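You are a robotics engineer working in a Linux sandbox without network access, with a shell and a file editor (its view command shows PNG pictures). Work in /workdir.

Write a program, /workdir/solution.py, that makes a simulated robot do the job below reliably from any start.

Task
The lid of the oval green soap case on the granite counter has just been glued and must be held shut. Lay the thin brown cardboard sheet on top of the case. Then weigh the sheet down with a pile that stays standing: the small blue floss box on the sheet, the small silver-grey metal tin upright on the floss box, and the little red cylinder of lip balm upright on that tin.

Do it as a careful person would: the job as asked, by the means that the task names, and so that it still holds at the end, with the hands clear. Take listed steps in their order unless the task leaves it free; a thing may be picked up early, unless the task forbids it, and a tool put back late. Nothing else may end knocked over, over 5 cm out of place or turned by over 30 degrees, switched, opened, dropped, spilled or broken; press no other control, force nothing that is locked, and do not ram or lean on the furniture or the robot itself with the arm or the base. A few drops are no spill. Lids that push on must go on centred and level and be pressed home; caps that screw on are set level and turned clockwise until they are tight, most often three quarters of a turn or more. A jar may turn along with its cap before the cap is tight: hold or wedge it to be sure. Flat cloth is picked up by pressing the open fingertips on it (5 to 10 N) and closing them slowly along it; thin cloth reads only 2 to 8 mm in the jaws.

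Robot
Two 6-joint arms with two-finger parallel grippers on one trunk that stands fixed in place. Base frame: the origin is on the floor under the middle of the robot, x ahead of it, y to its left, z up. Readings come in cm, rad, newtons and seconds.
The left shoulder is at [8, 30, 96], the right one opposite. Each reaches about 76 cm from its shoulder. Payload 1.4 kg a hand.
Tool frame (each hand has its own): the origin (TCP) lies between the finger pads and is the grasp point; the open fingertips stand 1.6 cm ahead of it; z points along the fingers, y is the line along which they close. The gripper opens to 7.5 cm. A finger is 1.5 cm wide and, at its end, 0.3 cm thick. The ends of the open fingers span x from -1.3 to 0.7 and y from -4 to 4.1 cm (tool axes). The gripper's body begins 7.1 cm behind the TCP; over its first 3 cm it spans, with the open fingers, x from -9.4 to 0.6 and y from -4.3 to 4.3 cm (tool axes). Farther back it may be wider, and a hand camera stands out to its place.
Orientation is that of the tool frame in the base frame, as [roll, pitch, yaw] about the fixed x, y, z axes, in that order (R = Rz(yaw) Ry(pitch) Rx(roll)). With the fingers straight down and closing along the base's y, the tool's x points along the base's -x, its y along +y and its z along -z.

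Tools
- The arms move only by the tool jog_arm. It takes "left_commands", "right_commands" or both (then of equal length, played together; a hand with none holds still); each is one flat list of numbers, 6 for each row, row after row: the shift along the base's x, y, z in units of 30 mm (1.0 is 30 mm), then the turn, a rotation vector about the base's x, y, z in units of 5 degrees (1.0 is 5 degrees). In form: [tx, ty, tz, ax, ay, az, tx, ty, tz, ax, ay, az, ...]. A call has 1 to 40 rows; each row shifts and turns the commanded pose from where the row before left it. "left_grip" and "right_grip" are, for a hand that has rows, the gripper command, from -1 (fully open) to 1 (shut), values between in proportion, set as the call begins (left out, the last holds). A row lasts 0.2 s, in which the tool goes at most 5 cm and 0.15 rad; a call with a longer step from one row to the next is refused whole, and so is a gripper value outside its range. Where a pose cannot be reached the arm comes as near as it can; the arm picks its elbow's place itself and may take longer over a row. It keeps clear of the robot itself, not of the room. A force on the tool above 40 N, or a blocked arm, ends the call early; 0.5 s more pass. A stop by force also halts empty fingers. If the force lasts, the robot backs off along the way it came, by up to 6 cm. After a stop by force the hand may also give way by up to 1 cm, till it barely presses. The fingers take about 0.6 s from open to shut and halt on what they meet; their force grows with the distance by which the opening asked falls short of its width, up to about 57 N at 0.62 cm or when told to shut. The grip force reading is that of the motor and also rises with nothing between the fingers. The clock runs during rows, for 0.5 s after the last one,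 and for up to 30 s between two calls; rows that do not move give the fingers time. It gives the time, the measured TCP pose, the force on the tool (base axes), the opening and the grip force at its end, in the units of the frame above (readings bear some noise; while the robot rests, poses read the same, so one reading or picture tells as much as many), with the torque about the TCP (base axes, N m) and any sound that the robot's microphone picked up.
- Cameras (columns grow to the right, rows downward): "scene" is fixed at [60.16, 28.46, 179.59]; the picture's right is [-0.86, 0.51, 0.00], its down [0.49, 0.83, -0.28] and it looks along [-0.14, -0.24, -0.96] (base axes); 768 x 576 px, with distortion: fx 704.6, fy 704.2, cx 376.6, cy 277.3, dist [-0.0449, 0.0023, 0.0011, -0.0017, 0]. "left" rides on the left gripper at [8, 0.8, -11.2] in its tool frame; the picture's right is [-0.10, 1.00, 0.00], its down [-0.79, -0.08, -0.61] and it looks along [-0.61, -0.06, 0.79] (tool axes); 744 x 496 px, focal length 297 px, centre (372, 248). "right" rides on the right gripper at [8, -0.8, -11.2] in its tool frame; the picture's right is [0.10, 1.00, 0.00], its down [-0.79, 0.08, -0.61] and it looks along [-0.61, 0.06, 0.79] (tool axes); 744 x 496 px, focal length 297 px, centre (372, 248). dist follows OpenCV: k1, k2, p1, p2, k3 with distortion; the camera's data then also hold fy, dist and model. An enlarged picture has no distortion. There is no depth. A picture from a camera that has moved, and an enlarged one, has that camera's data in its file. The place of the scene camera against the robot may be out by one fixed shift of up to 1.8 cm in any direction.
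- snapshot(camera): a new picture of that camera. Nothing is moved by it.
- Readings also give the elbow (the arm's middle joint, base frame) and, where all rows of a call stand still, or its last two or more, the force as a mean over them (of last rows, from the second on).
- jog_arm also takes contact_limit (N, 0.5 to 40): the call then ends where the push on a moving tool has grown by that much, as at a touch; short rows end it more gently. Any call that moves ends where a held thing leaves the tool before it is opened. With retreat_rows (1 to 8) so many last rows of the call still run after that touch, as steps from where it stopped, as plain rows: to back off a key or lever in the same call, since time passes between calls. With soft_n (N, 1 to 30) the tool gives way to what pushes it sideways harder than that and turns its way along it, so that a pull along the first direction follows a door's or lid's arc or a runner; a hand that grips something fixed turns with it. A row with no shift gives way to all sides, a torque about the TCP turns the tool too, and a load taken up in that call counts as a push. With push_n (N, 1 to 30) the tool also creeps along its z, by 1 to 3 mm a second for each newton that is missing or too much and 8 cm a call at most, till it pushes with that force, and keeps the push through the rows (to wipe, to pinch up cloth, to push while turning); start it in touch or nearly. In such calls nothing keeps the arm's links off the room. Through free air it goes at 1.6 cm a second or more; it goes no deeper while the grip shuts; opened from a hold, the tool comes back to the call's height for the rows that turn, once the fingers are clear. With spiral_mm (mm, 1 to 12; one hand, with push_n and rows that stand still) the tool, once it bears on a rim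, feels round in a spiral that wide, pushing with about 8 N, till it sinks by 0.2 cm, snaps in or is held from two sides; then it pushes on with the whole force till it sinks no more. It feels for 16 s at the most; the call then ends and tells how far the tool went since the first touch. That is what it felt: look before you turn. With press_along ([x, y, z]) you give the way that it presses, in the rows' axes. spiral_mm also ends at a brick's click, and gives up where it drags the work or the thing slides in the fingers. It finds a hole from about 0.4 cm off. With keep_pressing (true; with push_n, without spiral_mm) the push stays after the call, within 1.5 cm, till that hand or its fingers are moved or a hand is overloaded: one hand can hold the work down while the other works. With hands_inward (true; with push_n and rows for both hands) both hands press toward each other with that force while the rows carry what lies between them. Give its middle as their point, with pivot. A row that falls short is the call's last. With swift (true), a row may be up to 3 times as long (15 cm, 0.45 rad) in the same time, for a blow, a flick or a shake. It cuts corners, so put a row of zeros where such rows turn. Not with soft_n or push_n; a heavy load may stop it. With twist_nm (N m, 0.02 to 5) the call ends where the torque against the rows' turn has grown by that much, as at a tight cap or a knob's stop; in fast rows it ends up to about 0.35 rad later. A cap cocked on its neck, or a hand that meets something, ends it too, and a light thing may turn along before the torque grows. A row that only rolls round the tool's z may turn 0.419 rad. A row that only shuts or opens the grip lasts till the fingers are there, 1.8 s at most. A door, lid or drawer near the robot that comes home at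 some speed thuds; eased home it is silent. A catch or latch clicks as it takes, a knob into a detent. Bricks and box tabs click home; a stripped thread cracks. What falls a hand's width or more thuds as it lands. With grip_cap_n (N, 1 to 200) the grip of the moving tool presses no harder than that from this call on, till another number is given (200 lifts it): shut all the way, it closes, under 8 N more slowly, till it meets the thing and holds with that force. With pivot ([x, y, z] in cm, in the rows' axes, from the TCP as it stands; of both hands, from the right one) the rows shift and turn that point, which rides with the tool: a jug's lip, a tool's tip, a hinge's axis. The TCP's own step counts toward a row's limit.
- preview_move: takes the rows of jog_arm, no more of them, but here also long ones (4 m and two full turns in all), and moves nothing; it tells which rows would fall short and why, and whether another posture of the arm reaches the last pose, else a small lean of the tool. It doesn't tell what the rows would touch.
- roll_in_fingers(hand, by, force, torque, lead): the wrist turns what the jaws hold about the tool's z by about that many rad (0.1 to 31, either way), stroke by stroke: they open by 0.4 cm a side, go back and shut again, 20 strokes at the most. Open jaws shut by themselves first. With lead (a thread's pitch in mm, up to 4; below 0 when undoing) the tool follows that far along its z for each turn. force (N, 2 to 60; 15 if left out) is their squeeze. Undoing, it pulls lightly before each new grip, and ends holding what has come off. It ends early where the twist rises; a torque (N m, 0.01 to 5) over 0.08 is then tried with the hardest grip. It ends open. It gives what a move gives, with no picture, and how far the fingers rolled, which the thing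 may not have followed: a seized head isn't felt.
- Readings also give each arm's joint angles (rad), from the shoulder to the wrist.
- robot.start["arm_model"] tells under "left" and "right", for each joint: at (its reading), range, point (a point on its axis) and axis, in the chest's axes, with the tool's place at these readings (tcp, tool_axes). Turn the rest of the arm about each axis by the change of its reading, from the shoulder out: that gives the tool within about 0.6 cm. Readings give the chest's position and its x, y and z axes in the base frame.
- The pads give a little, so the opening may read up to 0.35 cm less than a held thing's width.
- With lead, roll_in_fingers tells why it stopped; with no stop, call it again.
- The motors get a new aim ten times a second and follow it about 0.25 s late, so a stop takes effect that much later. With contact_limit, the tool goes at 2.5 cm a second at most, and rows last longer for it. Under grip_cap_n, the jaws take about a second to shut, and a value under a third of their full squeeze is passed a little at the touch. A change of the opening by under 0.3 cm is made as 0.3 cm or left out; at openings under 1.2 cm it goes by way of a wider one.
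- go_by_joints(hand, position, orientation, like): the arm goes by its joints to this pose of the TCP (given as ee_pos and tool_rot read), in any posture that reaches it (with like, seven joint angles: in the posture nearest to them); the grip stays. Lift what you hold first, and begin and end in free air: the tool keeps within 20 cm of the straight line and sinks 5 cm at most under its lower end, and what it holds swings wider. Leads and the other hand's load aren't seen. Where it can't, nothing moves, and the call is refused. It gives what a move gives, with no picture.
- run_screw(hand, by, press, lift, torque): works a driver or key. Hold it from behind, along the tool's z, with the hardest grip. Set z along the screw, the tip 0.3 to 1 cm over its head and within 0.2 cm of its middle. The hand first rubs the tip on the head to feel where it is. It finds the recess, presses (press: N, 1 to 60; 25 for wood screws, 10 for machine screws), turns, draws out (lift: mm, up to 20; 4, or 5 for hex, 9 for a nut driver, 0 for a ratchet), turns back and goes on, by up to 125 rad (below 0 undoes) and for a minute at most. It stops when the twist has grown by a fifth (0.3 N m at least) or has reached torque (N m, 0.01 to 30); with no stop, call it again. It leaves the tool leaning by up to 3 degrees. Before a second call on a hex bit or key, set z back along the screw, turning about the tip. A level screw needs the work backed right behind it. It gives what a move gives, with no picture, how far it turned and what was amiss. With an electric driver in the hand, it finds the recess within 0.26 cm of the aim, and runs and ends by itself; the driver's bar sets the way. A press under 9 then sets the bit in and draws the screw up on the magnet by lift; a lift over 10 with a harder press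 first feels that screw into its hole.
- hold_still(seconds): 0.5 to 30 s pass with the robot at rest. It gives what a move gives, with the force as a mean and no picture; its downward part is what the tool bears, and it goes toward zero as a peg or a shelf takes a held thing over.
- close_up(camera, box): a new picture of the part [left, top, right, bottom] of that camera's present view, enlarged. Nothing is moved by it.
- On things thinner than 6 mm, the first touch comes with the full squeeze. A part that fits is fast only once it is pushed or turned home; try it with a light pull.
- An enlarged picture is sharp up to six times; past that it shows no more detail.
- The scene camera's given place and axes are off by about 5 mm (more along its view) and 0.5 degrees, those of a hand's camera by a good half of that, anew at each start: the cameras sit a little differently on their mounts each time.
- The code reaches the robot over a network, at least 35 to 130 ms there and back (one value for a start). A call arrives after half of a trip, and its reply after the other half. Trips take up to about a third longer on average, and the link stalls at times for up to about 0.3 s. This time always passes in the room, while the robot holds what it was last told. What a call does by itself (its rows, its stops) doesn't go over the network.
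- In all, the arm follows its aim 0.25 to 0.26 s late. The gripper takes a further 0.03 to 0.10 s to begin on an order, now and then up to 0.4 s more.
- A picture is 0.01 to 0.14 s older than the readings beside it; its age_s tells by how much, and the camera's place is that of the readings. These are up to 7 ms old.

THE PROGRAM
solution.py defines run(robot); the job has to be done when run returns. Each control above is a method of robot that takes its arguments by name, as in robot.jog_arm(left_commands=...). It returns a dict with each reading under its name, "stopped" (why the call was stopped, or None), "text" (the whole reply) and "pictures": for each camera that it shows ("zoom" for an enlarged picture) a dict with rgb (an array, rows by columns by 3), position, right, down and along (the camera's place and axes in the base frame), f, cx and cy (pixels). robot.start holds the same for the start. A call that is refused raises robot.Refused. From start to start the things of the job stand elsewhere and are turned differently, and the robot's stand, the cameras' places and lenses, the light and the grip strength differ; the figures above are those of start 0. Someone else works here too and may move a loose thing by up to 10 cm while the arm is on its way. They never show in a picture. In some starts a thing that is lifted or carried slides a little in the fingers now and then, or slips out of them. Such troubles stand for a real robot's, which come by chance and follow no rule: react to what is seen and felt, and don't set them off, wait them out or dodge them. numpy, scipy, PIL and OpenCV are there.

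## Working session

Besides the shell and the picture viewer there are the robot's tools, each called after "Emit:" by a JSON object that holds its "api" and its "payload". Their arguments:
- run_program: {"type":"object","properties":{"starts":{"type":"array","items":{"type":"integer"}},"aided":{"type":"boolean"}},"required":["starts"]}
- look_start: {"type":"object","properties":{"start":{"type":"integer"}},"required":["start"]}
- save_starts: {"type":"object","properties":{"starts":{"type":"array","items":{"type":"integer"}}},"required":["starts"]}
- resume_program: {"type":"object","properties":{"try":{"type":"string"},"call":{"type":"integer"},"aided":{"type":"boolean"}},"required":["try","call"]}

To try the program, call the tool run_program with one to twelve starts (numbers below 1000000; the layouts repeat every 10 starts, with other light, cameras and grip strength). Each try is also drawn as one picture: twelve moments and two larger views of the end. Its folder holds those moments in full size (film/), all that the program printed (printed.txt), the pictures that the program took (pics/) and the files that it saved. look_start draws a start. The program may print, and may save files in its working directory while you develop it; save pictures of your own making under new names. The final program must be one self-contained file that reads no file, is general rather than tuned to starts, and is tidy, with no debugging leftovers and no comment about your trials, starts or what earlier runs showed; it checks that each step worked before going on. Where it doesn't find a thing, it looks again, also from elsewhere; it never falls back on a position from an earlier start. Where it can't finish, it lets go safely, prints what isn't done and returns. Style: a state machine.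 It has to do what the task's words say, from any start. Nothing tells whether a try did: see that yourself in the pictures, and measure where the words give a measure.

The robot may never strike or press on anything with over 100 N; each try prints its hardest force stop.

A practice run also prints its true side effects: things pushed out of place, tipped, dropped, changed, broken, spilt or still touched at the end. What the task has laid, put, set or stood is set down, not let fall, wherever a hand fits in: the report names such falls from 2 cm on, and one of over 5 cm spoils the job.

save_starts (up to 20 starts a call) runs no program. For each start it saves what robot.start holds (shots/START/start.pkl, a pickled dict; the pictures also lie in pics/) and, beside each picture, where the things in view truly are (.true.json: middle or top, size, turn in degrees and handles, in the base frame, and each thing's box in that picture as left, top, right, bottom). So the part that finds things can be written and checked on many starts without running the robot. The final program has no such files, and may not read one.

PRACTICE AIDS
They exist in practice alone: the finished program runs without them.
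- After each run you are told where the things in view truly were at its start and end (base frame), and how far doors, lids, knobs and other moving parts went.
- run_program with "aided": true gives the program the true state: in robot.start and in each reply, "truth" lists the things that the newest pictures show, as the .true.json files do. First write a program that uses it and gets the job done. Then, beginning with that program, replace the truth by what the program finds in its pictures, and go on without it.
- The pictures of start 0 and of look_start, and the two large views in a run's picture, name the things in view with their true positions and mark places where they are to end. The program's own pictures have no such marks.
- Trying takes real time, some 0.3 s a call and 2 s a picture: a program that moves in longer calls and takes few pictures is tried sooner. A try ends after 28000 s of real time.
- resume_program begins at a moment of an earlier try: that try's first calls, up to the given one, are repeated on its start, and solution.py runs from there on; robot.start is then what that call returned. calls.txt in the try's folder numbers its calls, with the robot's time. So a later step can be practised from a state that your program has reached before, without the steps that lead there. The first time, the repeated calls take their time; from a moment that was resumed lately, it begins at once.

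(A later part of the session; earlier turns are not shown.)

Emit:
{"api": "run_program", "payload": {"starts": [630,631,632,633,634,635,636,637,638,639]}}

```text
start 630: the program ran to its end; ended at 478 s after 308 calls; force stops 0; side effects: none; picture: runs/025_start630/film.png
truly, at the start (base frame, cm): cardboard sheet middle [55.5, 3.2, 86.2], turned -90.0 degrees; soap box middle [65.8, -4.8, 88.0], turned -94.0 degrees; floss box middle [58.0, 32.0, 87.5], turned -90.0 degrees; small tin middle [57.5, 24.7, 89.5], turned -158.0 degrees; lip balm middle [59.0, 14.1, 89.0], turned -90.0 degrees; body lotion bottle middle [60.0, 41.0, 93.3], turned -40.0 degrees; body lotion pump middle [59.7, 40.6, 103.0], slid to -0.0 (shut 0.0, open 1.3); hand wash bottle middle [67.5, 41.2, 91.8], turned -10.0 degrees; hand wash pump middle [67.4, 40.9, 100.0], slid to -0.0 (shut 0.0, open 1.3); soap tub middle [78.5, 38.6, 89.0], turned -90.0 degrees; round soap cake middle [78.5, 38.6, 90.5], turned -90.0 degrees
truly, at the end (base frame, cm): cardboard sheet middle [65.8, -4.9, 90.2], turned -38.0 degrees; soap box middle [65.8, -4.8, 88.0], turned -94.0 degrees; floss box middle [65.7, -4.9, 91.9], turned -121.0 degrees; small tin middle [66.0, -5.1, 96.9], turned -172.0 degrees; lip balm middle [66.0, -5.1, 103.4], turned -116.0 degrees; body lotion pump middle [59.7, 40.6, 103.0], slid to -0.0 (shut 0.0, open 1.3); body lotion bottle middle [60.0, 41.0, 93.3], turned -40.0 degrees; hand wash pump middle [67.4, 40.9, 100.0], slid to -0.0 (shut 0.0, open 1.3)
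truly, parts that move: body lotion pump slides from 0 (shut) to 13 (open) mm: -0 at the start, -0 to -0 on the way, -0 at the end; hand wash pump slides from 0 (shut) to 13 (open) mm: -0 at the start, -0 to -0 on the way, -0 at the end; washbasin tap turns from 0 (shut) to 120 (open) degrees: 0 at the start, 0 to 0 on the way, 0 at the end
REACH: the tin is no longer where it was
The pile stands on the soap case.

start 631: the program ran to its end; ended at 457 s after 308 calls; force stops 0; side effects: none; picture: runs/025_start631/film.png
truly, at the start (base frame, cm): cardboard sheet middle [45.5, 18.2, 86.2], turned -90.0 degrees; soap box middle [64.0, 10.1, 88.0], turned 179.0 degrees; floss box middle [53.3, 48.0, 87.5], turned -86.0 degrees; small tin middle [51.9, 36.1, 89.5], turned 13.0 degrees; lip balm middle [49.0, 29.1, 89.0], turned -90.0 degrees; body lotion bottle middle [50.0, 56.0, 93.3], turned -40.0 degrees; body lotion pump middle [49.7, 55.6, 103.0], slid to -0.0 (shut 0.0, open 1.3); hand wash bottle middle [57.5, 56.2, 91.8], turned -10.0 degrees; hand wash pump middle [57.4, 55.9, 100.0], slid to -0.0 (shut 0.0, open 1.3); stand mirror glass middle [56.5, -37.5, 58.5], turned to 0.0 degrees (shut -30.0, open 45.0); soap tub middle [68.5, 53.6, 89.0], turned -90.0 degrees; round soap cake middle [68.5, 53.6, 90.5], turned -90.0 degrees; cleaning alcohol bottle middle [64.5, -45.2, 64.4], turned -100.0 degrees; bag of rags middle [60.8, -54.8, 66.5]; wooden box middle [46.5, -48.2, 55.0], turned -87.0 degrees; stand mirror middle [56.3, -37.5, 54.3], turned -82.0 degrees
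truly, at the end (base frame, cm): cardboard sheet middle [63.9, 10.1, 90.2], turned -45.0 degrees; soap box middle [64.0, 10.1, 88.0], turned 179.0 degrees; floss box middle [63.9, 10.0, 91.9], turned 160.0 degrees; small tin middle [64.1, 9.9, 96.9], turned 24.0 degrees; lip balm middle [64.3, 9.8, 103.4], turned -80.0 degrees; body lotion pump middle [49.7, 55.6, 103.0], slid to -0.0 (shut 0.0, open 1.3); body lotion bottle middle [50.0, 56.0, 93.3], turned -40.0 degrees; hand wash pump middle [57.4, 55.9, 100.0], slid to -0.0 (shut 0.0, open 1.3); hand wash bottle middle [57.5, 56.2, 91.8], turned -10.0 degrees
truly, parts that move: body lotion pump slides from 0 (shut) to 13 (open) mm: -0 at the start, -0 to -0 on the way, -0 at the end; hand wash pump slides from 0 (shut) to 13 (open) mm: -0 at the start, -0 to -0 on the way, -0 at the end; stand mirror glass turns from -30 (shut) to 45 (open) degrees: 0 at the start, 0 to 0 on the way, 0 at the end; washbasin tap turns from 0 (shut) to 120 (open) degrees: 0 at the start, 0 to 0 on the way, 0 at the end
The pile stands on the soap case.

start 632: the program ran to its end; ended at 410 s after 281 calls; force stops 0; side effects: none; picture: runs/025_start632/film.png
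truly, at the start (base frame, cm): cardboard sheet middle [45.5, 3.2, 86.2], turned -90.0 degrees; soap box middle [60.3, -3.1, 88.0], turned 6.0 degrees; floss box middle [49.0, 31.4, 87.5], turned 2.0 degrees; small tin middle [46.7, 23.4, 89.5], turned 58.0 degrees; lip balm middle [49.0, 14.1, 89.0], turned -90.0 degrees; body lotion bottle middle [50.0, 41.0, 93.3], turned -40.0 degrees; body lotion pump middle [49.7, 40.6, 103.0], slid to -0.0 (shut 0.0, open 1.3); hand wash bottle middle [57.5, 41.2, 91.8], turned -10.0 degrees; hand wash pump middle [57.4, 40.9, 100.0], slid to -0.0 (shut 0.0, open 1.3); soap tub middle [68.5, 38.6, 89.0], turned -90.0 degrees; round soap cake middle [68.5, 38.6, 90.5], turned -90.0 degrees; lid middle [64.5, -60.2, 77.7], turned -100.0 degrees; stand mirror glass middle [56.5, -52.5, 58.5], turned to 0.0 degrees (shut -30.0, open 45.0)
truly, at the end (base frame, cm): cardboard sheet middle [60.5, -3.3, 90.2], turned -84.0 degrees; soap box middle [60.3, -3.1, 88.0], turned 6.0 degrees; floss box middle [60.3, -3.3, 91.9], turned -30.0 degrees; small tin middle [60.5, -3.3, 96.9], turned 5.0 degrees; lip balm middle [60.6, -3.5, 103.4], turned -91.0 degrees; body lotion pump middle [49.7, 40.6, 103.0], slid to -0.0 (shut 0.0, open 1.3); body lotion bottle middle [50.0, 41.0, 93.3], turned -40.0 degrees; hand wash pump middle [57.4, 40.9, 100.0], slid to -0.0 (shut 0.0, open 1.3); hand wash bottle middle [57.5, 41.2, 91.8], turned -10.0 degrees
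truly, parts that move: body lotion pump slides from 0 (shut) to 13 (open) mm: -0 at the start, -0 to -0 on the way, -0 at the end; hand wash pump slides from 0 (shut) to 13 (open) mm: -0 at the start, -0 to -0 on the way, -0 at the end; stand mirror glass turns from -30 (shut) to 45 (open) degrees: 0 at the start, 0 to 0 on the way, 0 at the end; washbasin tap turns from 0 (shut) to 120 (open) degrees: 0 at the start, 0 to 0 on the way, 0 at the end
The pile stands on the soap case.

start 633: the program ran to its end; ended at 485 s after 365 calls; force stops 0; side effects: none; picture: runs/025_start633/film.png
truly, at the start (base frame, cm): cardboard sheet middle [45.5, 8.2, 86.2], turned -90.0 degrees; soap box middle [66.1, -0.1, 88.0], turned 157.0 degrees; floss box middle [45.7, 36.5, 87.5], turned 131.0 degrees; small tin middle [56.6, 35.6, 89.5], turned 64.0 degrees; lip balm middle [49.0, 19.1, 89.0], turned -90.0 degrees; body lotion bottle middle [50.0, 46.0, 93.3], turned -40.0 degrees; body lotion pump middle [49.7, 45.6, 103.0], slid to -0.0 (shut 0.0, open 1.3); hand wash bottle middle [57.5, 46.2, 91.8], turned -10.0 degrees; hand wash pump middle [57.4, 45.9, 100.0], slid to -0.0 (shut 0.0, open 1.3); soap tub middle [68.5, 43.6, 89.0], turned -90.0 degrees; round soap cake middle [68.5, 43.6, 90.5], turned -90.0 degrees; lid middle [64.5, -55.2, 77.7], turned -100.0 degrees; stand mirror glass middle [56.5, -47.5, 58.5], turned to 0.0 degrees (shut -30.0, open 45.0); washbasin tap middle [75.7, 43.0, 107.1], turned to 0.0 degrees (shut 0.0, open 120.0); cleaning alcohol bottle middle [64.5, -55.2, 64.4], turned -100.0 degrees; stand mirror middle [56.3, -47.5, 54.3], turned -82.0 degrees
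truly, at the end (base frame, cm): cardboard sheet middle [66.3, -0.4, 90.2], turned -49.0 degrees; soap box middle [66.1, -0.1, 88.0], turned 157.0 degrees; floss box middle [66.2, -0.1, 91.9], turned 63.0 degrees; small tin middle [66.4, -0.2, 96.9], turned 41.0 degrees; lip balm middle [66.0, -0.4, 103.4], turned -94.0 degrees; body lotion pump middle [49.7, 45.6, 103.0], slid to -0.0 (shut 0.0, open 1.3); body lotion bottle middle [50.0, 46.0, 93.3], turned -40.0 degrees; hand wash pump middle [57.4, 45.9, 100.0], slid to -0.0 (shut 0.0, open 1.3); hand wash bottle middle [57.5, 46.2, 91.8], turned -10.0 degrees
truly, parts that move: body lotion pump slides from 0 (shut) to 13 (open) mm: -0 at the start, -0 to -0 on the way, -0 at the end; hand wash pump slides from 0 (shut) to 13 (open) mm: -0 at the start, -0 to -0 on the way, -0 at the end; stand mirror glass turns from -30 (shut) to 45 (open) degrees: 0 at the start, 0 to 0 on the way, 0 at the end; washbasin tap turns from 0 (shut) to 120 (open) degrees: 0 at the start, 0 to 0 on the way, 0 at the end
RELEASE: the left arm was stopped: out of reach
RECOVER: the floss box is no longer where it was
The pile stands on the soap case.

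start 634: the program ran to its end; ended at 377 s after 260 calls; force stops 0; side effects: none; picture: runs/025_start634/film.png
truly, at the start (base frame, cm): cardboard sheet middle [50.5, 18.2, 86.2], turned -90.0 degrees; soap box middle [63.4, 9.5, 88.0], turned 99.0 degrees; floss box middle [51.4, 46.1, 87.5], turned -104.0 degrees; small tin middle [55.4, 34.6, 89.5], turned 90.0 degrees; lip balm middle [54.0, 29.1, 89.0], turned -90.0 degrees; body lotion bottle middle [55.0, 56.0, 93.3], turned -40.0 degrees; body lotion pump middle [54.7, 55.6, 103.0], slid to -0.0 (shut 0.0, open 1.3); hand wash bottle middle [62.5, 56.2, 91.8], turned -10.0 degrees; lid middle [69.5, -45.2, 77.7], turned -100.0 degrees; hand wash pump middle [62.4, 55.9, 100.0], slid to -0.0 (shut 0.0, open 1.3); stand mirror glass middle [61.5, -37.5, 58.5], turned to 0.0 degrees (shut -30.0, open 45.0); wooden box middle [51.5, -48.2, 55.0], turned -87.0 degrees; soap tub middle [73.5, 53.6, 89.0], turned -90.0 degrees; round soap cake middle [73.5, 53.6, 90.5], turned -90.0 degrees; bag of rags middle [65.8, -54.8, 66.5]; cleaning alcohol bottle middle [69.5, -45.2, 64.4], turned -100.0 degrees
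truly, at the end (base frame, cm): cardboard sheet middle [63.4, 9.5, 90.2], turned -54.0 degrees; soap box middle [63.4, 9.5, 88.0], turned 99.0 degrees; floss box middle [63.4, 9.4, 91.9], turned -112.0 degrees; small tin middle [63.5, 9.3, 96.9], turned 11.0 degrees; lip balm middle [63.2, 9.1, 103.4], turned -117.0 degrees; body lotion pump middle [54.7, 55.6, 103.0], slid to -0.0 (shut 0.0, open 1.3); body lotion bottle middle [55.0, 56.0, 93.3], turned -40.0 degrees
truly, parts that move: body lotion pump slides from 0 (shut) to 13 (open) mm: -0 at the start, -0 to -0 on the way, -0 at the end; hand wash pump slides from 0 (shut) to 13 (open) mm: -0 at the start, -0 to -0 on the way, -0 at the end; stand mirror glass turns from -30 (shut) to 45 (open) degrees: 0 at the start, 0 to 0 on the way, 0 at the end; washbasin tap turns from 0 (shut) to 120 (open) degrees: 0 at the start, 0 to 0 on the way, 0 at the end
REACH: the floss box is no longer where it was
The pile stands on the soap case.

start 635: the program ran to its end; ended at 334 s after 244 calls; force stops 0; side effects: none; picture: runs/025_start635/film.png
truly, at the start (base frame, cm): cardboard sheet middle [40.5, 8.2, 86.2], turned -90.0 degrees; soap box middle [58.2, -1.0, 88.0], turned -17.0 degrees; floss box middle [43.9, 36.0, 87.5], turned 164.0 degrees; small tin middle [46.8, 26.3, 89.5], turned -129.0 degrees; lip balm middle [44.0, 19.1, 89.0], turned -90.0 degrees; body lotion bottle middle [45.0, 46.0, 93.3], turned -40.0 degrees; body lotion pump middle [44.7, 45.6, 103.0], slid to -0.0 (shut 0.0, open 1.3); hand wash bottle middle [52.5, 46.2, 91.8], turned -10.0 degrees; hand wash pump middle [52.4, 45.9, 100.0], slid to -0.0 (shut 0.0, open 1.3); lid middle [59.5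, -55.2, 77.7], turned -100.0 degrees; soap tub middle [63.5, 43.6, 89.0], turned -90.0 degrees; round soap cake middle [63.5, 43.6, 90.5], turned -90.0 degrees; stand mirror glass middle [51.5, -47.5, 58.5], turned to 0.0 degrees (shut -30.0, open 45.0); cleaning alcohol bottle middle [59.5, -55.2, 64.4], turned -100.0 degrees; stand mirror middle [51.3, -47.5, 54.3], turned -82.0 degrees; rag middle [81.8, -30.8, 78.6], its own corners [[81.1, -25.6, 76.6], [88.7, -28.6, 76.6], [78.6, -38.5, 78.6], [83.2, -34.3, 77.3]], 38% lying open
truly, at the end (base frame, cm): cardboard sheet middle [58.3, -0.9, 90.2], turned -53.0 degrees; soap box middle [58.2, -1.0, 88.0], turned -17.0 degrees; floss box middle [58.2, -1.1, 91.9], turned 141.0 degrees; small tin middle [58.4, -1.2, 96.9], turned -128.0 degrees; lip balm middle [58.6, -1.3, 103.4], turned -129.0 degrees; body lotion pump middle [44.7, 45.6, 103.0], slid to -0.0 (shut 0.0, open 1.3); body lotion bottle middle [45.0, 46.0, 93.3], turned -40.0 degrees; hand wash pump middle [52.4, 45.9, 100.0], slid to -0.0 (shut 0.0, open 1.3); hand wash bottle middle [52.5, 46.2, 91.8], turned -10.0 degrees; round soap cake middle [63.5, 43.6, 90.5], turned -90.0 degrees; soap tub middle [63.5, 43.6, 89.0], turned -90.0 degrees
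truly, parts that move: body lotion pump slides from 0 (shut) to 13 (open) mm: -0 at the start, -0 to -0 on the way, -0 at the end; hand wash pump slides from 0 (shut) to 13 (open) mm: -0 at the start, -0 to -0 on the way, -0 at the end; stand mirror glass turns from -30 (shut) to 45 (open) degrees: 0 at the start, 0 to 0 on the way, 0 at the end; washbasin tap turns from 0 (shut) to 120 (open) degrees: 0 at the start, 0 to 0 on the way, 0 at the end
The pile stands on the soap case.

start 636: the program ran to its end; ended at 417 s after 284 calls; force stops 0; side effects: none; picture: runs/025_start636/film.png
truly, at the start (base frame, cm): cardboard sheet middle [40.5, 8.2, 86.2], turned -90.0 degrees; soap box middle [53.2, -0.1, 88.0], turned -10.0 degrees; floss box middle [47.5, 29.7, 87.5], turned 5.0 degrees; small tin middle [40.3, 27.1, 89.5], turned 84.0 degrees; lip balm middle [44.0, 19.1, 89.0], turned -90.0 degrees; body lotion bottle middle [45.0, 46.0, 93.3], turned -40.0 degrees; body lotion pump middle [44.7, 45.6, 103.0], slid to -0.0 (shut 0.0, open 1.3); hand wash bottle middle [52.5, 46.2, 91.8], turned -10.0 degrees; hand wash pump middle [52.4, 45.9, 100.0], slid to -0.0 (shut 0.0, open 1.3); lid middle [59.5, -55.2, 77.7], turned -100.0 degrees; soap tub middle [63.5, 43.6, 89.0], turned -90.0 degrees; round soap cake middle [63.5, 43.6, 90.5], turned -90.0 degrees; stand mirror glass middle [51.5, -47.5, 58.5], turned to 0.0 degrees (shut -30.0, open 45.0); cleaning alcohol bottle middle [59.5, -55.2, 64.4], turned -100.0 degrees; stand mirror middle [51.3, -47.5, 54.3], turned -82.0 degrees; cotton pad pack middle [82.5, -39.3, 85.7], turned -102.0 degrees
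truly, at the end (base frame, cm): cardboard sheet middle [53.3, 0.0, 90.2], turned -39.0 degrees; soap box middle [53.2, -0.1, 88.0], turned -10.0 degrees; floss box middle [53.3, -0.1, 91.9], turned -21.0 degrees; small tin middle [53.4, -0.1, 96.9], turned 63.0 degrees; lip balm middle [53.5, -0.1, 103.4], turned -118.0 degrees; body lotion pump middle [44.7, 45.6, 103.0], slid to -0.0 (shut 0.0, open 1.3); body lotion bottle middle [45.0, 46.0, 93.3], turned -40.0 degrees; hand wash pump middle [52.4, 45.9, 100.0], slid to -0.0 (shut 0.0, open 1.3); hand wash bottle middle [52.5, 46.2, 91.8], turned -10.0 degrees; round soap cake middle [63.5, 43.6, 90.5], turned -90.0 degrees; soap tub middle [63.5, 43.6, 89.0], turned -90.0 degrees
truly, parts that move: body lotion pump slides from 0 (shut) to 13 (open) mm: -0 at the start, -0 to -0 on the way, -0 at the end; hand wash pump slides from 0 (shut) to 13 (open) mm: -0 at the start, -0 to -0 on the way, -0 at the end; stand mirror glass turns from -30 (shut) to 45 (open) degrees: 0 at the start, 0 to 0 on the way, 0 at the end; washbasin tap turns from 0 (shut) to 120 (open) degrees: 0 at the start, 0 to 0 on the way, 0 at the end
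The pile stands on the soap case.

start 637: the program ran to its end; ended at 437 s after 294 calls; force stops 0; side effects: none; picture: runs/025_start637/film.png
truly, at the start (base frame, cm): cardboard sheet middle [45.5, 13.2, 86.2], turned -90.0 degrees; soap box middle [61.0, 6.7, 88.0], turned 11.0 degrees; floss box middle [45.9, 41.9, 87.5], turned 36.0 degrees; small tin middle [45.9, 31.5, 89.5], turned 93.0 degrees; lip balm middle [49.0, 24.1, 89.0], turned -90.0 degrees; body lotion bottle middle [50.0, 51.0, 93.3], turned -40.0 degrees; body lotion pump middle [49.7, 50.6, 103.0], slid to -0.0 (shut 0.0, open 1.3); lid middle [64.5, -50.2, 77.7], turned -100.0 degrees; hand wash bottle middle [57.5, 51.2, 91.8], turned -10.0 degrees; hand wash pump middle [57.4, 50.9, 100.0], slid to -0.0 (shut 0.0, open 1.3); stand mirror glass middle [56.5, -42.5, 58.5], turned to 0.0 degrees (shut -30.0, open 45.0); cleaning alcohol bottle middle [64.5, -50.2, 64.4], turned -100.0 degrees; wooden box middle [46.5, -53.2, 55.0], turned -87.0 degrees; soap tub middle [68.5, 48.6, 89.0], turned -90.0 degrees; round soap cake middle [68.5, 48.6, 90.5], turned -90.0 degrees; bag of rags middle [60.8, -59.8, 66.5]
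truly, at the end (base frame, cm): cardboard sheet middle [61.2, 6.5, 90.2], turned -36.0 degrees; soap box middle [61.0, 6.7, 88.0], turned 11.0 degrees; floss box middle [61.2, 6.5, 91.9], turned -23.0 degrees; small tin middle [61.4, 6.3, 96.9], turned 93.0 degrees; lip balm middle [61.5, 6.1, 103.4], turned -86.0 degrees; body lotion pump middle [49.7, 50.6, 103.0], slid to -0.0 (shut 0.0, open 1.3); body lotion bottle middle [50.0, 51.0, 93.3], turned -40.0 degrees; hand wash pump middle [57.4, 50.9, 100.0], slid to -0.0 (shut 0.0, open 1.3); hand wash bottle middle [57.5, 51.2, 91.8], turned -10.0 degrees
truly, parts that move: body lotion pump slides from 0 (shut) to 13 (open) mm: -0 at the start, -0 to -0 on the way, -0 at the end; hand wash pump slides from 0 (shut) to 13 (open) mm: -0 at the start, -0 to -0 on the way, -0 at the end; stand mirror glass turns from -30 (shut) to 45 (open) degrees: 0 at the start, 0 to 0 on the way, 0 at the end; washbasin tap turns from 0 (shut) to 120 (open) degrees: 0 at the start, 0 to 0 on the way, 0 at the end
REACH: the tin is no longer where it was
CARRY: the left arm was stopped: stopped in row 5 (left hand): the held thing left the tool; the commanded pose is now the measured one
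The pile stands on the soap case.

start 638: the program ran to its end; ended at 323 s after 230 calls; force stops 0; side effects: none; picture: runs/025_start638/film.png
truly, at the start (base frame, cm): cardboard sheet middle [50.5, 13.2, 86.2], turned -90.0 degrees; soap box middle [62.9, 4.6, 88.0], turned -95.0 degrees; floss box middle [51.2, 34.3, 87.5], turned -21.0 degrees; small tin middle [61.1, 40.1, 89.5], turned -26.0 degrees; lip balm middle [54.0, 24.1, 89.0], turned -90.0 degrees; body lotion bottle middle [55.0, 51.0, 93.3], turned -40.0 degrees; body lotion pump middle [54.7, 50.6, 103.0], slid to -0.0 (shut 0.0, open 1.3); hand wash bottle middle [62.5, 51.2, 91.8], turned -10.0 degrees; hand wash pump middle [62.4, 50.9, 100.0], slid to -0.0 (shut 0.0, open 1.3); soap tub middle [73.5, 48.6, 89.0], turned -90.0 degrees; round soap cake middle [73.5, 48.6, 90.5], turned -90.0 degrees; stand mirror glass middle [61.5, -42.5, 58.5], turned to 0.0 degrees (shut -30.0, open 45.0); wooden box middle [51.5, -53.2, 55.0], turned -87.0 degrees; cleaning alcohol bottle middle [69.5, -50.2, 64.4], turned -100.0 degrees
truly, at the end (base frame, cm): cardboard sheet middle [63.0, 4.5, 90.2], turned -85.0 degrees; soap box middle [62.9, 4.6, 88.0], turned -95.0 degrees; floss box middle [62.9, 4.5, 91.9], turned -25.0 degrees; small tin middle [63.0, 4.3, 96.9], turned -61.0 degrees; lip balm middle [62.9, 4.2, 103.4], turned -96.0 degrees; body lotion pump middle [54.7, 50.6, 103.0], slid to -0.0 (shut 0.0, open 1.3); body lotion bottle middle [55.0, 51.0, 93.3], turned -40.0 degrees; hand wash pump middle [62.4, 50.9, 100.0], slid to -0.0 (shut 0.0, open 1.3); hand wash bottle middle [62.5, 51.2, 91.8], turned -10.0 degrees
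truly, parts that move: body lotion pump slides from 0 (shut) to 13 (open) mm: -0 at the start, -0 to -0 on the way, -0 at the end; hand wash pump slides from 0 (shut) to 13 (open) mm: -0 at the start, -0 to -0 on the way, -0 at the end; stand mirror glass turns from -30 (shut) to 45 (open) degrees: 0 at the start, 0 to 0 on the way, 0 at the end; washbasin tap turns from 0 (shut) to 120 (open) degrees: 0 at the start, 0 to 0 on the way, 0 at the end
The pile stands on the soap case.

start 639: the program ran to its end; ended at 547 s after 336 calls; force stops 0; side effects: none; picture: runs/025_start639/film.png
truly, at the start (base frame, cm): cardboard sheet middle [55.5, 3.2, 86.2], turned -90.0 degrees; soap box middle [70.4, -4.5, 88.0], turned -109.0 degrees; floss box middle [60.5, 31.9, 87.5], turned -10.0 degrees; small tin middle [56.3, 21.9, 89.5], turned 6.0 degrees; lip balm middle [59.0, 14.1, 89.0], turned -90.0 degrees; body lotion bottle middle [60.0, 41.0, 93.3], turned -40.0 degrees; body lotion pump middle [59.7, 40.6, 103.0], slid to -0.0 (shut 0.0, open 1.3); hand wash bottle middle [67.5, 41.2, 91.8], turned -10.0 degrees; hand wash pump middle [67.4, 40.9, 100.0], slid to -0.0 (shut 0.0, open 1.3); soap tub middle [78.5, 38.6, 89.0], turned -90.0 degrees; round soap cake middle [78.5, 38.6, 90.5], turned -90.0 degrees
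truly, at the end (base frame, cm): cardboard sheet middle [70.6, -4.5, 90.2], turned -48.0 degrees; soap box middle [70.4, -4.5, 88.0], turned -109.0 degrees; floss box middle [70.5, -4.6, 91.9], turned -67.0 degrees; small tin middle [70.3, -4.7, 96.9], turned -5.0 degrees; lip balm middle [70.5, -4.6, 103.4], turned -87.0 degrees; body lotion pump middle [59.7, 40.6, 103.0], slid to -0.0 (shut 0.0, open 1.3); body lotion bottle middle [60.0, 41.0, 93.3], turned -40.0 degrees; hand wash pump middle [67.4, 40.9, 100.0], slid to -0.0 (shut 0.0, open 1.3); hand wash bottle middle [67.5, 41.2, 91.8], turned -10.0 degrees
truly, parts that move: body lotion pump slides from 0 (shut) to 13 (open) mm: -0 at the start, -0 to -0 on the way, -0 at the end; hand wash pump slides from 0 (shut) to 13 (open) mm: -0 at the start, -0 to -0 on the way, -0 at the end; washbasin tap turns from 0 (shut) to 120 (open) degrees: 0 at the start, 0 to 0 on the way, 0 at the end
CARRY: the right arm was stopped: stopped in row 6 (right hand): the held thing left the tool; the commanded pose is now the measured one
The pile stands on the soap case.
```

```bash
cd /workdir; md5sum solution.py; for s in 633 637 639; do echo == $s; ls runs/025_start$s | head -20; cat runs/025_start$s/printed.txt; grep -n -i "stop\|left the tool\|reach\|thud" runs/025_start$s/calls.txt | cut -c1-260 | head; done; cat dev/ev.sh
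```

```text
523c46f7b8ceec948c1a4f26c15b9e22  solution.py
== 633
calls.txt
film
film.png
pics
printed.txt
solution.py
RELEASE: the left arm was stopped: out of reach
RECOVER: the floss box is no longer where it was
The pile stands on the soap case.
== 637
calls.txt
film
film.png
pics
printed.txt
solution.py
REACH: the tin is no longer where it was
CARRY: the left arm was stopped: stopped in row 5 (left hand): the held thing left the tool; the commanded pose is now the measured one
The pile stands on the soap case.
== 639
calls.txt
film
film.png
pics
printed.txt
solution.py
CARRY: the right arm was stopped: stopped in row 6 (right hand): the held thing left the tool; the commanded pose is now the measured one
The pile stands on the soap case.
#!/bin/sh
# events of runs: slides, troubles, stops
for d in /workdir/runs/$1*/; do echo "== $(basename $d)"; python3 - "$d" <<'PY'
import sys,re
last=''
for l in open(sys.argv[1]+'log.txt'):
    m=re.search(r'load#.* d\[(.*?)\] r(\d+)',l); show=False
    if re.match(r'^[A-Z_]+ call',l): last=l.split()[0]
    if m:
        d=[float(x) for x in m.group(1).split()]; show=max(map(abs,d))>.45 or int(m.group(2))>5 or 'BAD' in l
    if show or '!!' in l or 'TROUBLE' in l or ' merit ' in l: print(re.sub(r' +',' ',(last[:5]+' ' if ' merit ' not in l else '')+l.strip()).replace(' 0.',' .').replace('-0.','-.').replace('cardboard ','')[:150])
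PY
done
```

View /workdir/runs/025_start633/film.png

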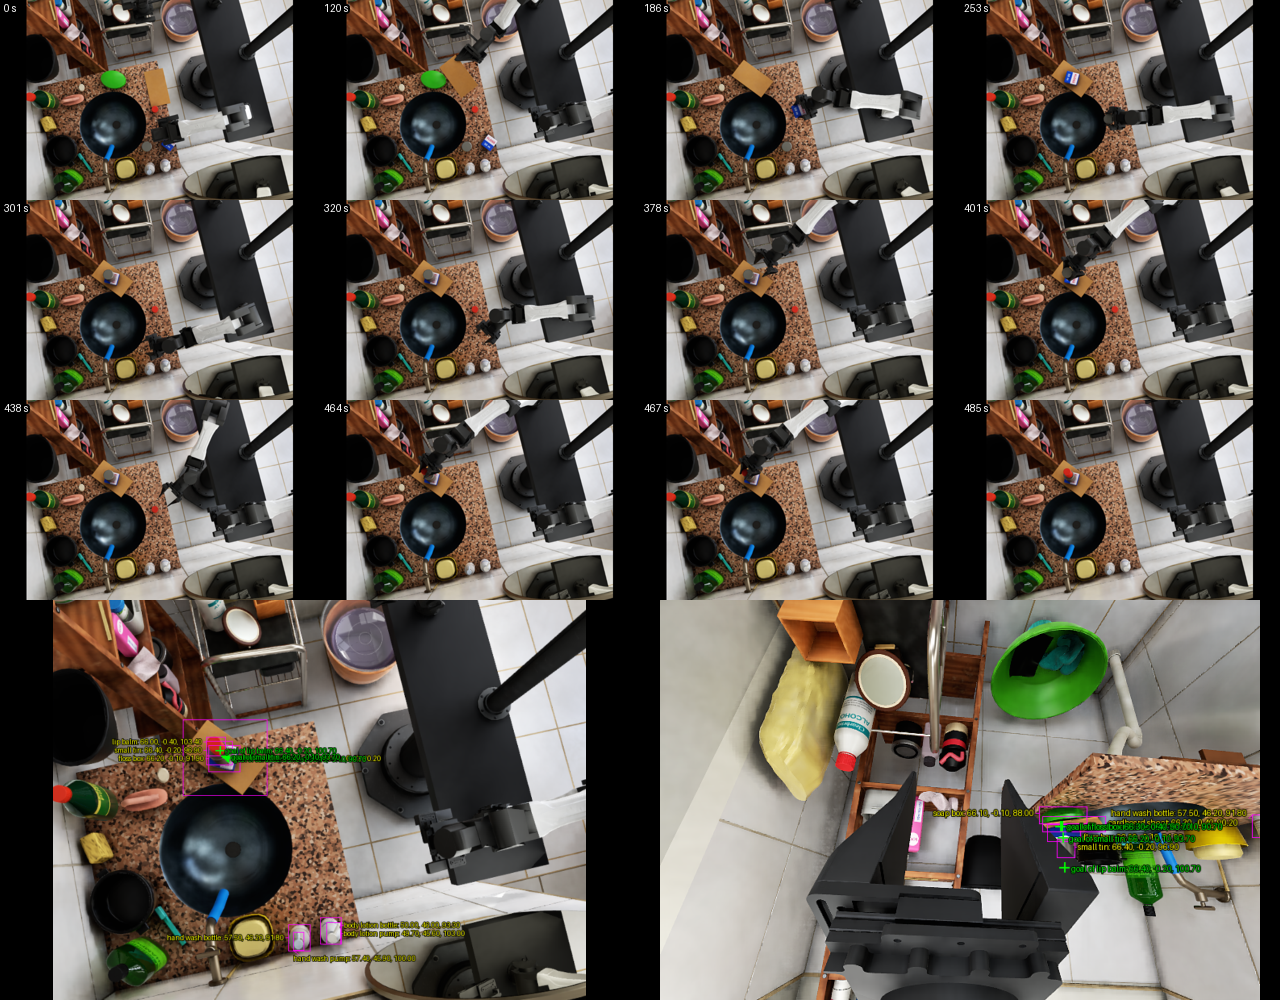

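View /workdir/runs/025_start637/film.png

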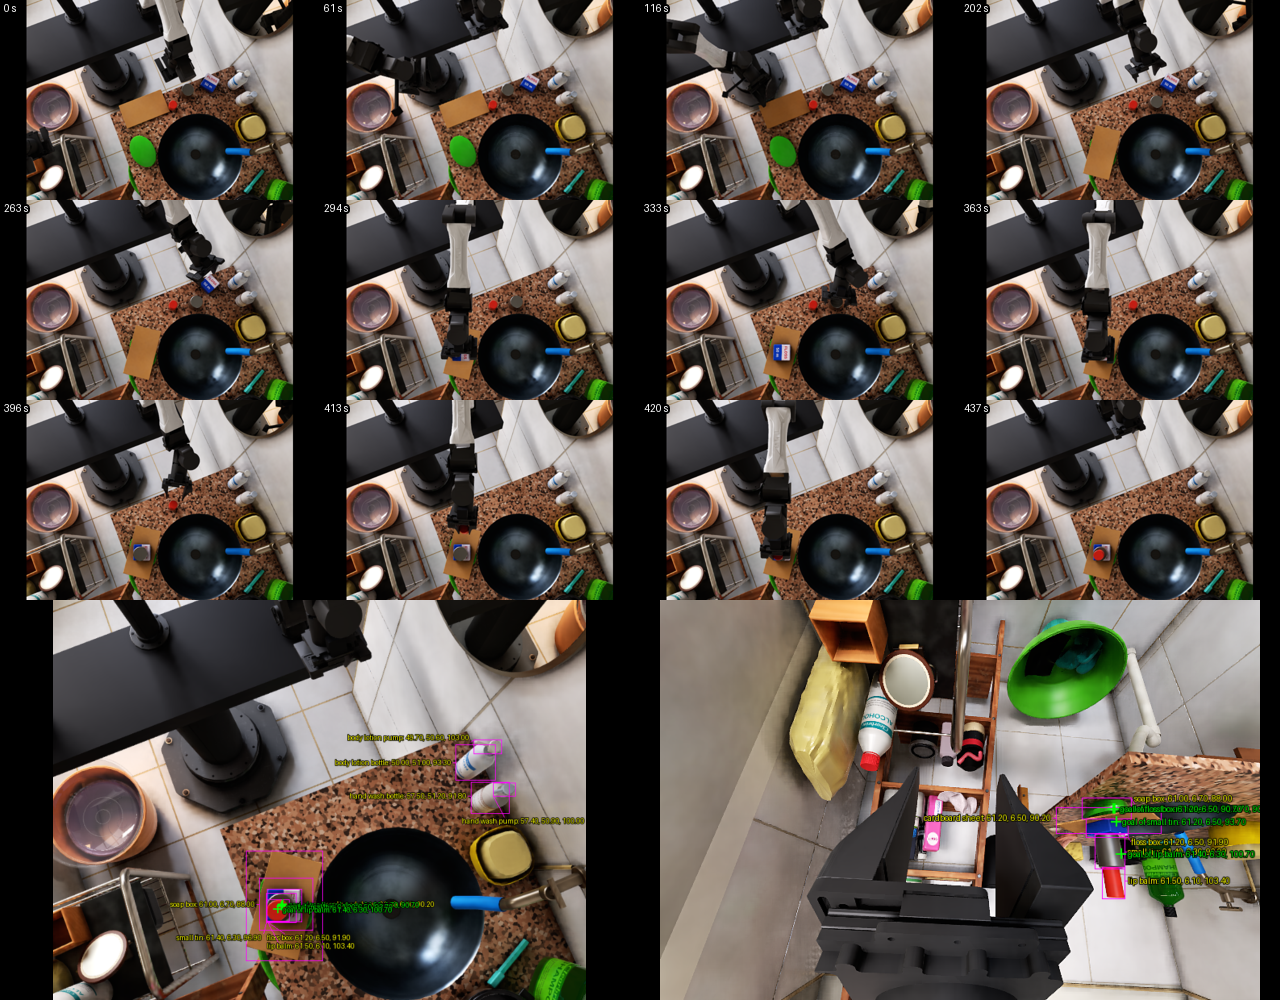

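View /workdir/runs/025_start639/film.png

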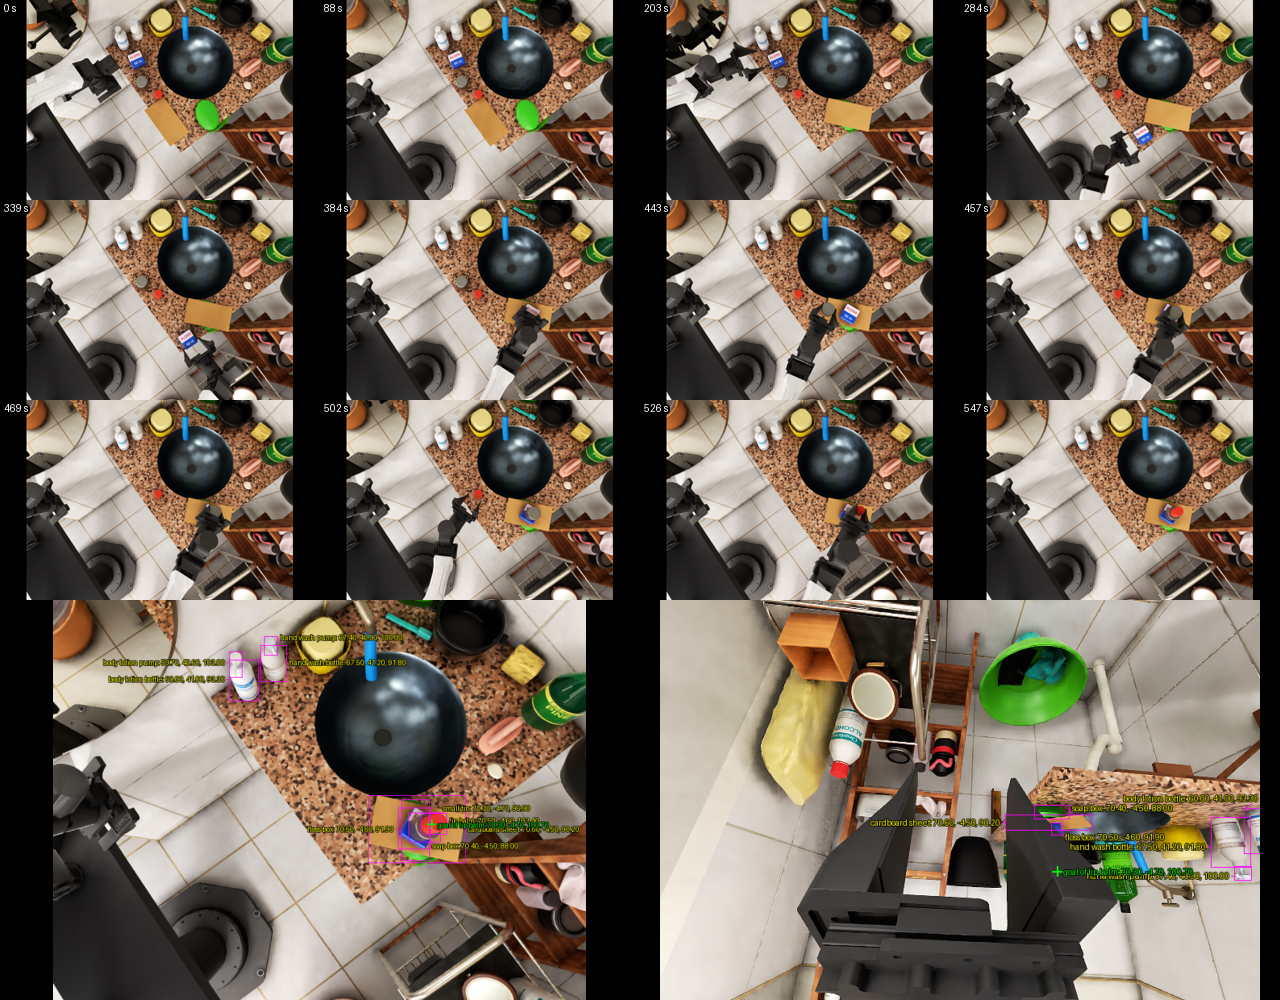

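```bash
cd /workdir && awk '{print substr($0,1,170)}' runs/025_start633/calls.txt | sed -n 1,3p; awk '{print substr($0,1,150)}' runs/025_start633/calls.txt | sed -n 178,330p
```

```text
1 2.6 s jog_arm
2 5.4 s jog_arm
3 5.5 s snapshot
178 245.9 s snapshot
179 249.2 s jog_arm
180 249.2 s snapshot
181 249.5 s snapshot
182 252.7 s jog_arm
183 252.8 s snapshot
184 253.0 s snapshot
185 256.3 s jog_arm
186 256.4 s snapshot
187 256.4 s snapshot
188 259.7 s jog_arm
189 259.8 s snapshot
190 259.9 s snapshot
191 263.0 s jog_arm
192 263.1 s snapshot
193 263.2 s snapshot
194 263.5 s snapshot
195 263.7 s snapshot
196 265.9 s jog_arm
197 267.3 s jog_arm
198 267.3 s snapshot
199 267.5 s snapshot
200 269.7 s jog_arm
201 271.5 s jog_arm
202 271.6 s snapshot
203 271.8 s snapshot
204 273.8 s jog_arm
205 276.0 s jog_arm
206 278.2 s jog_arm
207 279.7 s jog_arm
208 279.8 s snapshot
209 279.9 s close_up
210 280.0 s close_up
211 283.1 s jog_arm
212 283.2 s snapshot
213 284.1 s snapshot
214 287.3 s jog_arm
215 287.4 s snapshot
216 288.2 s snapshot
217 291.4 s jog_arm
218 291.5 s snapshot
219 292.5 s snapshot
220 295.7 s jog_arm
221 295.8 s snapshot
222 296.7 s snapshot
223 299.8 s jog_arm
224 299.9 s snapshot
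225 300.9 s snapshot
226 303.4 s jog_arm
227 303.4 s snapshot
228 303.5 s close_up
229 303.6 s close_up
230 303.9 s close_up
231 305.1 s close_up
232 305.4 s close_up
233 305.5 s close_up
234 307.3 s jog_arm
235 307.3 s snapshot
236 308.3 s snapshot
237 308.5 s snapshot
238 308.6 s close_up
239 308.7 s close_up
240 310.0 s close_up
241 310.3 s close_up
242 310.4 s close_up
243 313.5 s jog_arm
244 313.6 s snapshot
245 314.6 s snapshot
246 317.5 s jog_arm
247 317.6 s snapshot
248 318.6 s snapshot
249 318.7 s snapshot
250 319.9 s snapshot
251 322.2 s jog_arm
252 323.6 s jog_arm
253 323.6 s snapshot
254 324.7 s snapshot
255 326.9 s jog_arm
256 328.5 s jog_arm
257 328.6 s snapshot
258 329.7 s snapshot
259 331.0 s jog_arm
260 332.1 s jog_arm
261 335.9 s jog_arm
262 336.0 s snapshot
263 342.0 s jog_arm
264 342.1 s snapshot
265 342.1 s close_up
266 342.2 s close_up
267 342.4 s close_up
268 343.8 s close_up
269 344.0 s close_up
270 344.1 s close_up
271 345.4 s close_up
272 349.3 s jog_arm
273 349.3 s snapshot
274 355.3 s jog_arm
275 355.4 s snapshot
276 359.5 s jog_arm
277 359.6 s snapshot
278 366.0 s jog_arm
279 370.0 s jog_arm
280 375.6 s jog_arm
281 375.7 s snapshot
282 375.8 s snapshot
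283 377.6 s jog_arm
284 377.6 s snapshot
285 377.7 s snapshot
286 380.7 s jog_arm
287 382.2 s jog_arm
288 382.3 s snapshot
289 382.4 s snapshot
290 385.6 s jog_arm
291 385.6 s snapshot
292 385.7 s snapshot
293 387.4 s jog_arm
294 388.8 s jog_arm
295 392.4 s jog_arm
296 394.6 s jog_arm
297 396.3 s jog_arm
298 396.4 s snapshot
299 399.3 s jog_arm
300 399.3 s snapshot
301 400.2 s snapshot
302 400.5 s snapshot
303 401.4 s snapshot
304 403.8 s jog_arm
305 403.9 s snapshot
306 404.7 s snapshot
307 406.8 s jog_arm
308 406.8 s snapshot
309 407.5 s snapshot
310 409.8 s jog_arm
311 409.9 s snapshot
312 410.5 s snapshot
313 411.8 s jog_arm
314 413.0 s jog_arm
315 416.8 s jog_arm
316 416.8 s snapshot
317 422.4 s jog_arm
318 422.5 s snapshot
319 422.6 s close_up
320 422.7 s close_up
321 429.1 s jog_arm
322 435.1 s jog_arm
323 435.1 s snapshot
324 435.3 s snapshot
325 437.7 s jog_arm
326 437.8 s snapshot
327 437.9 s snapshot
328 440.9 s jog_arm
329 440.9 s snapshot
330 441.0 s snapshot
```

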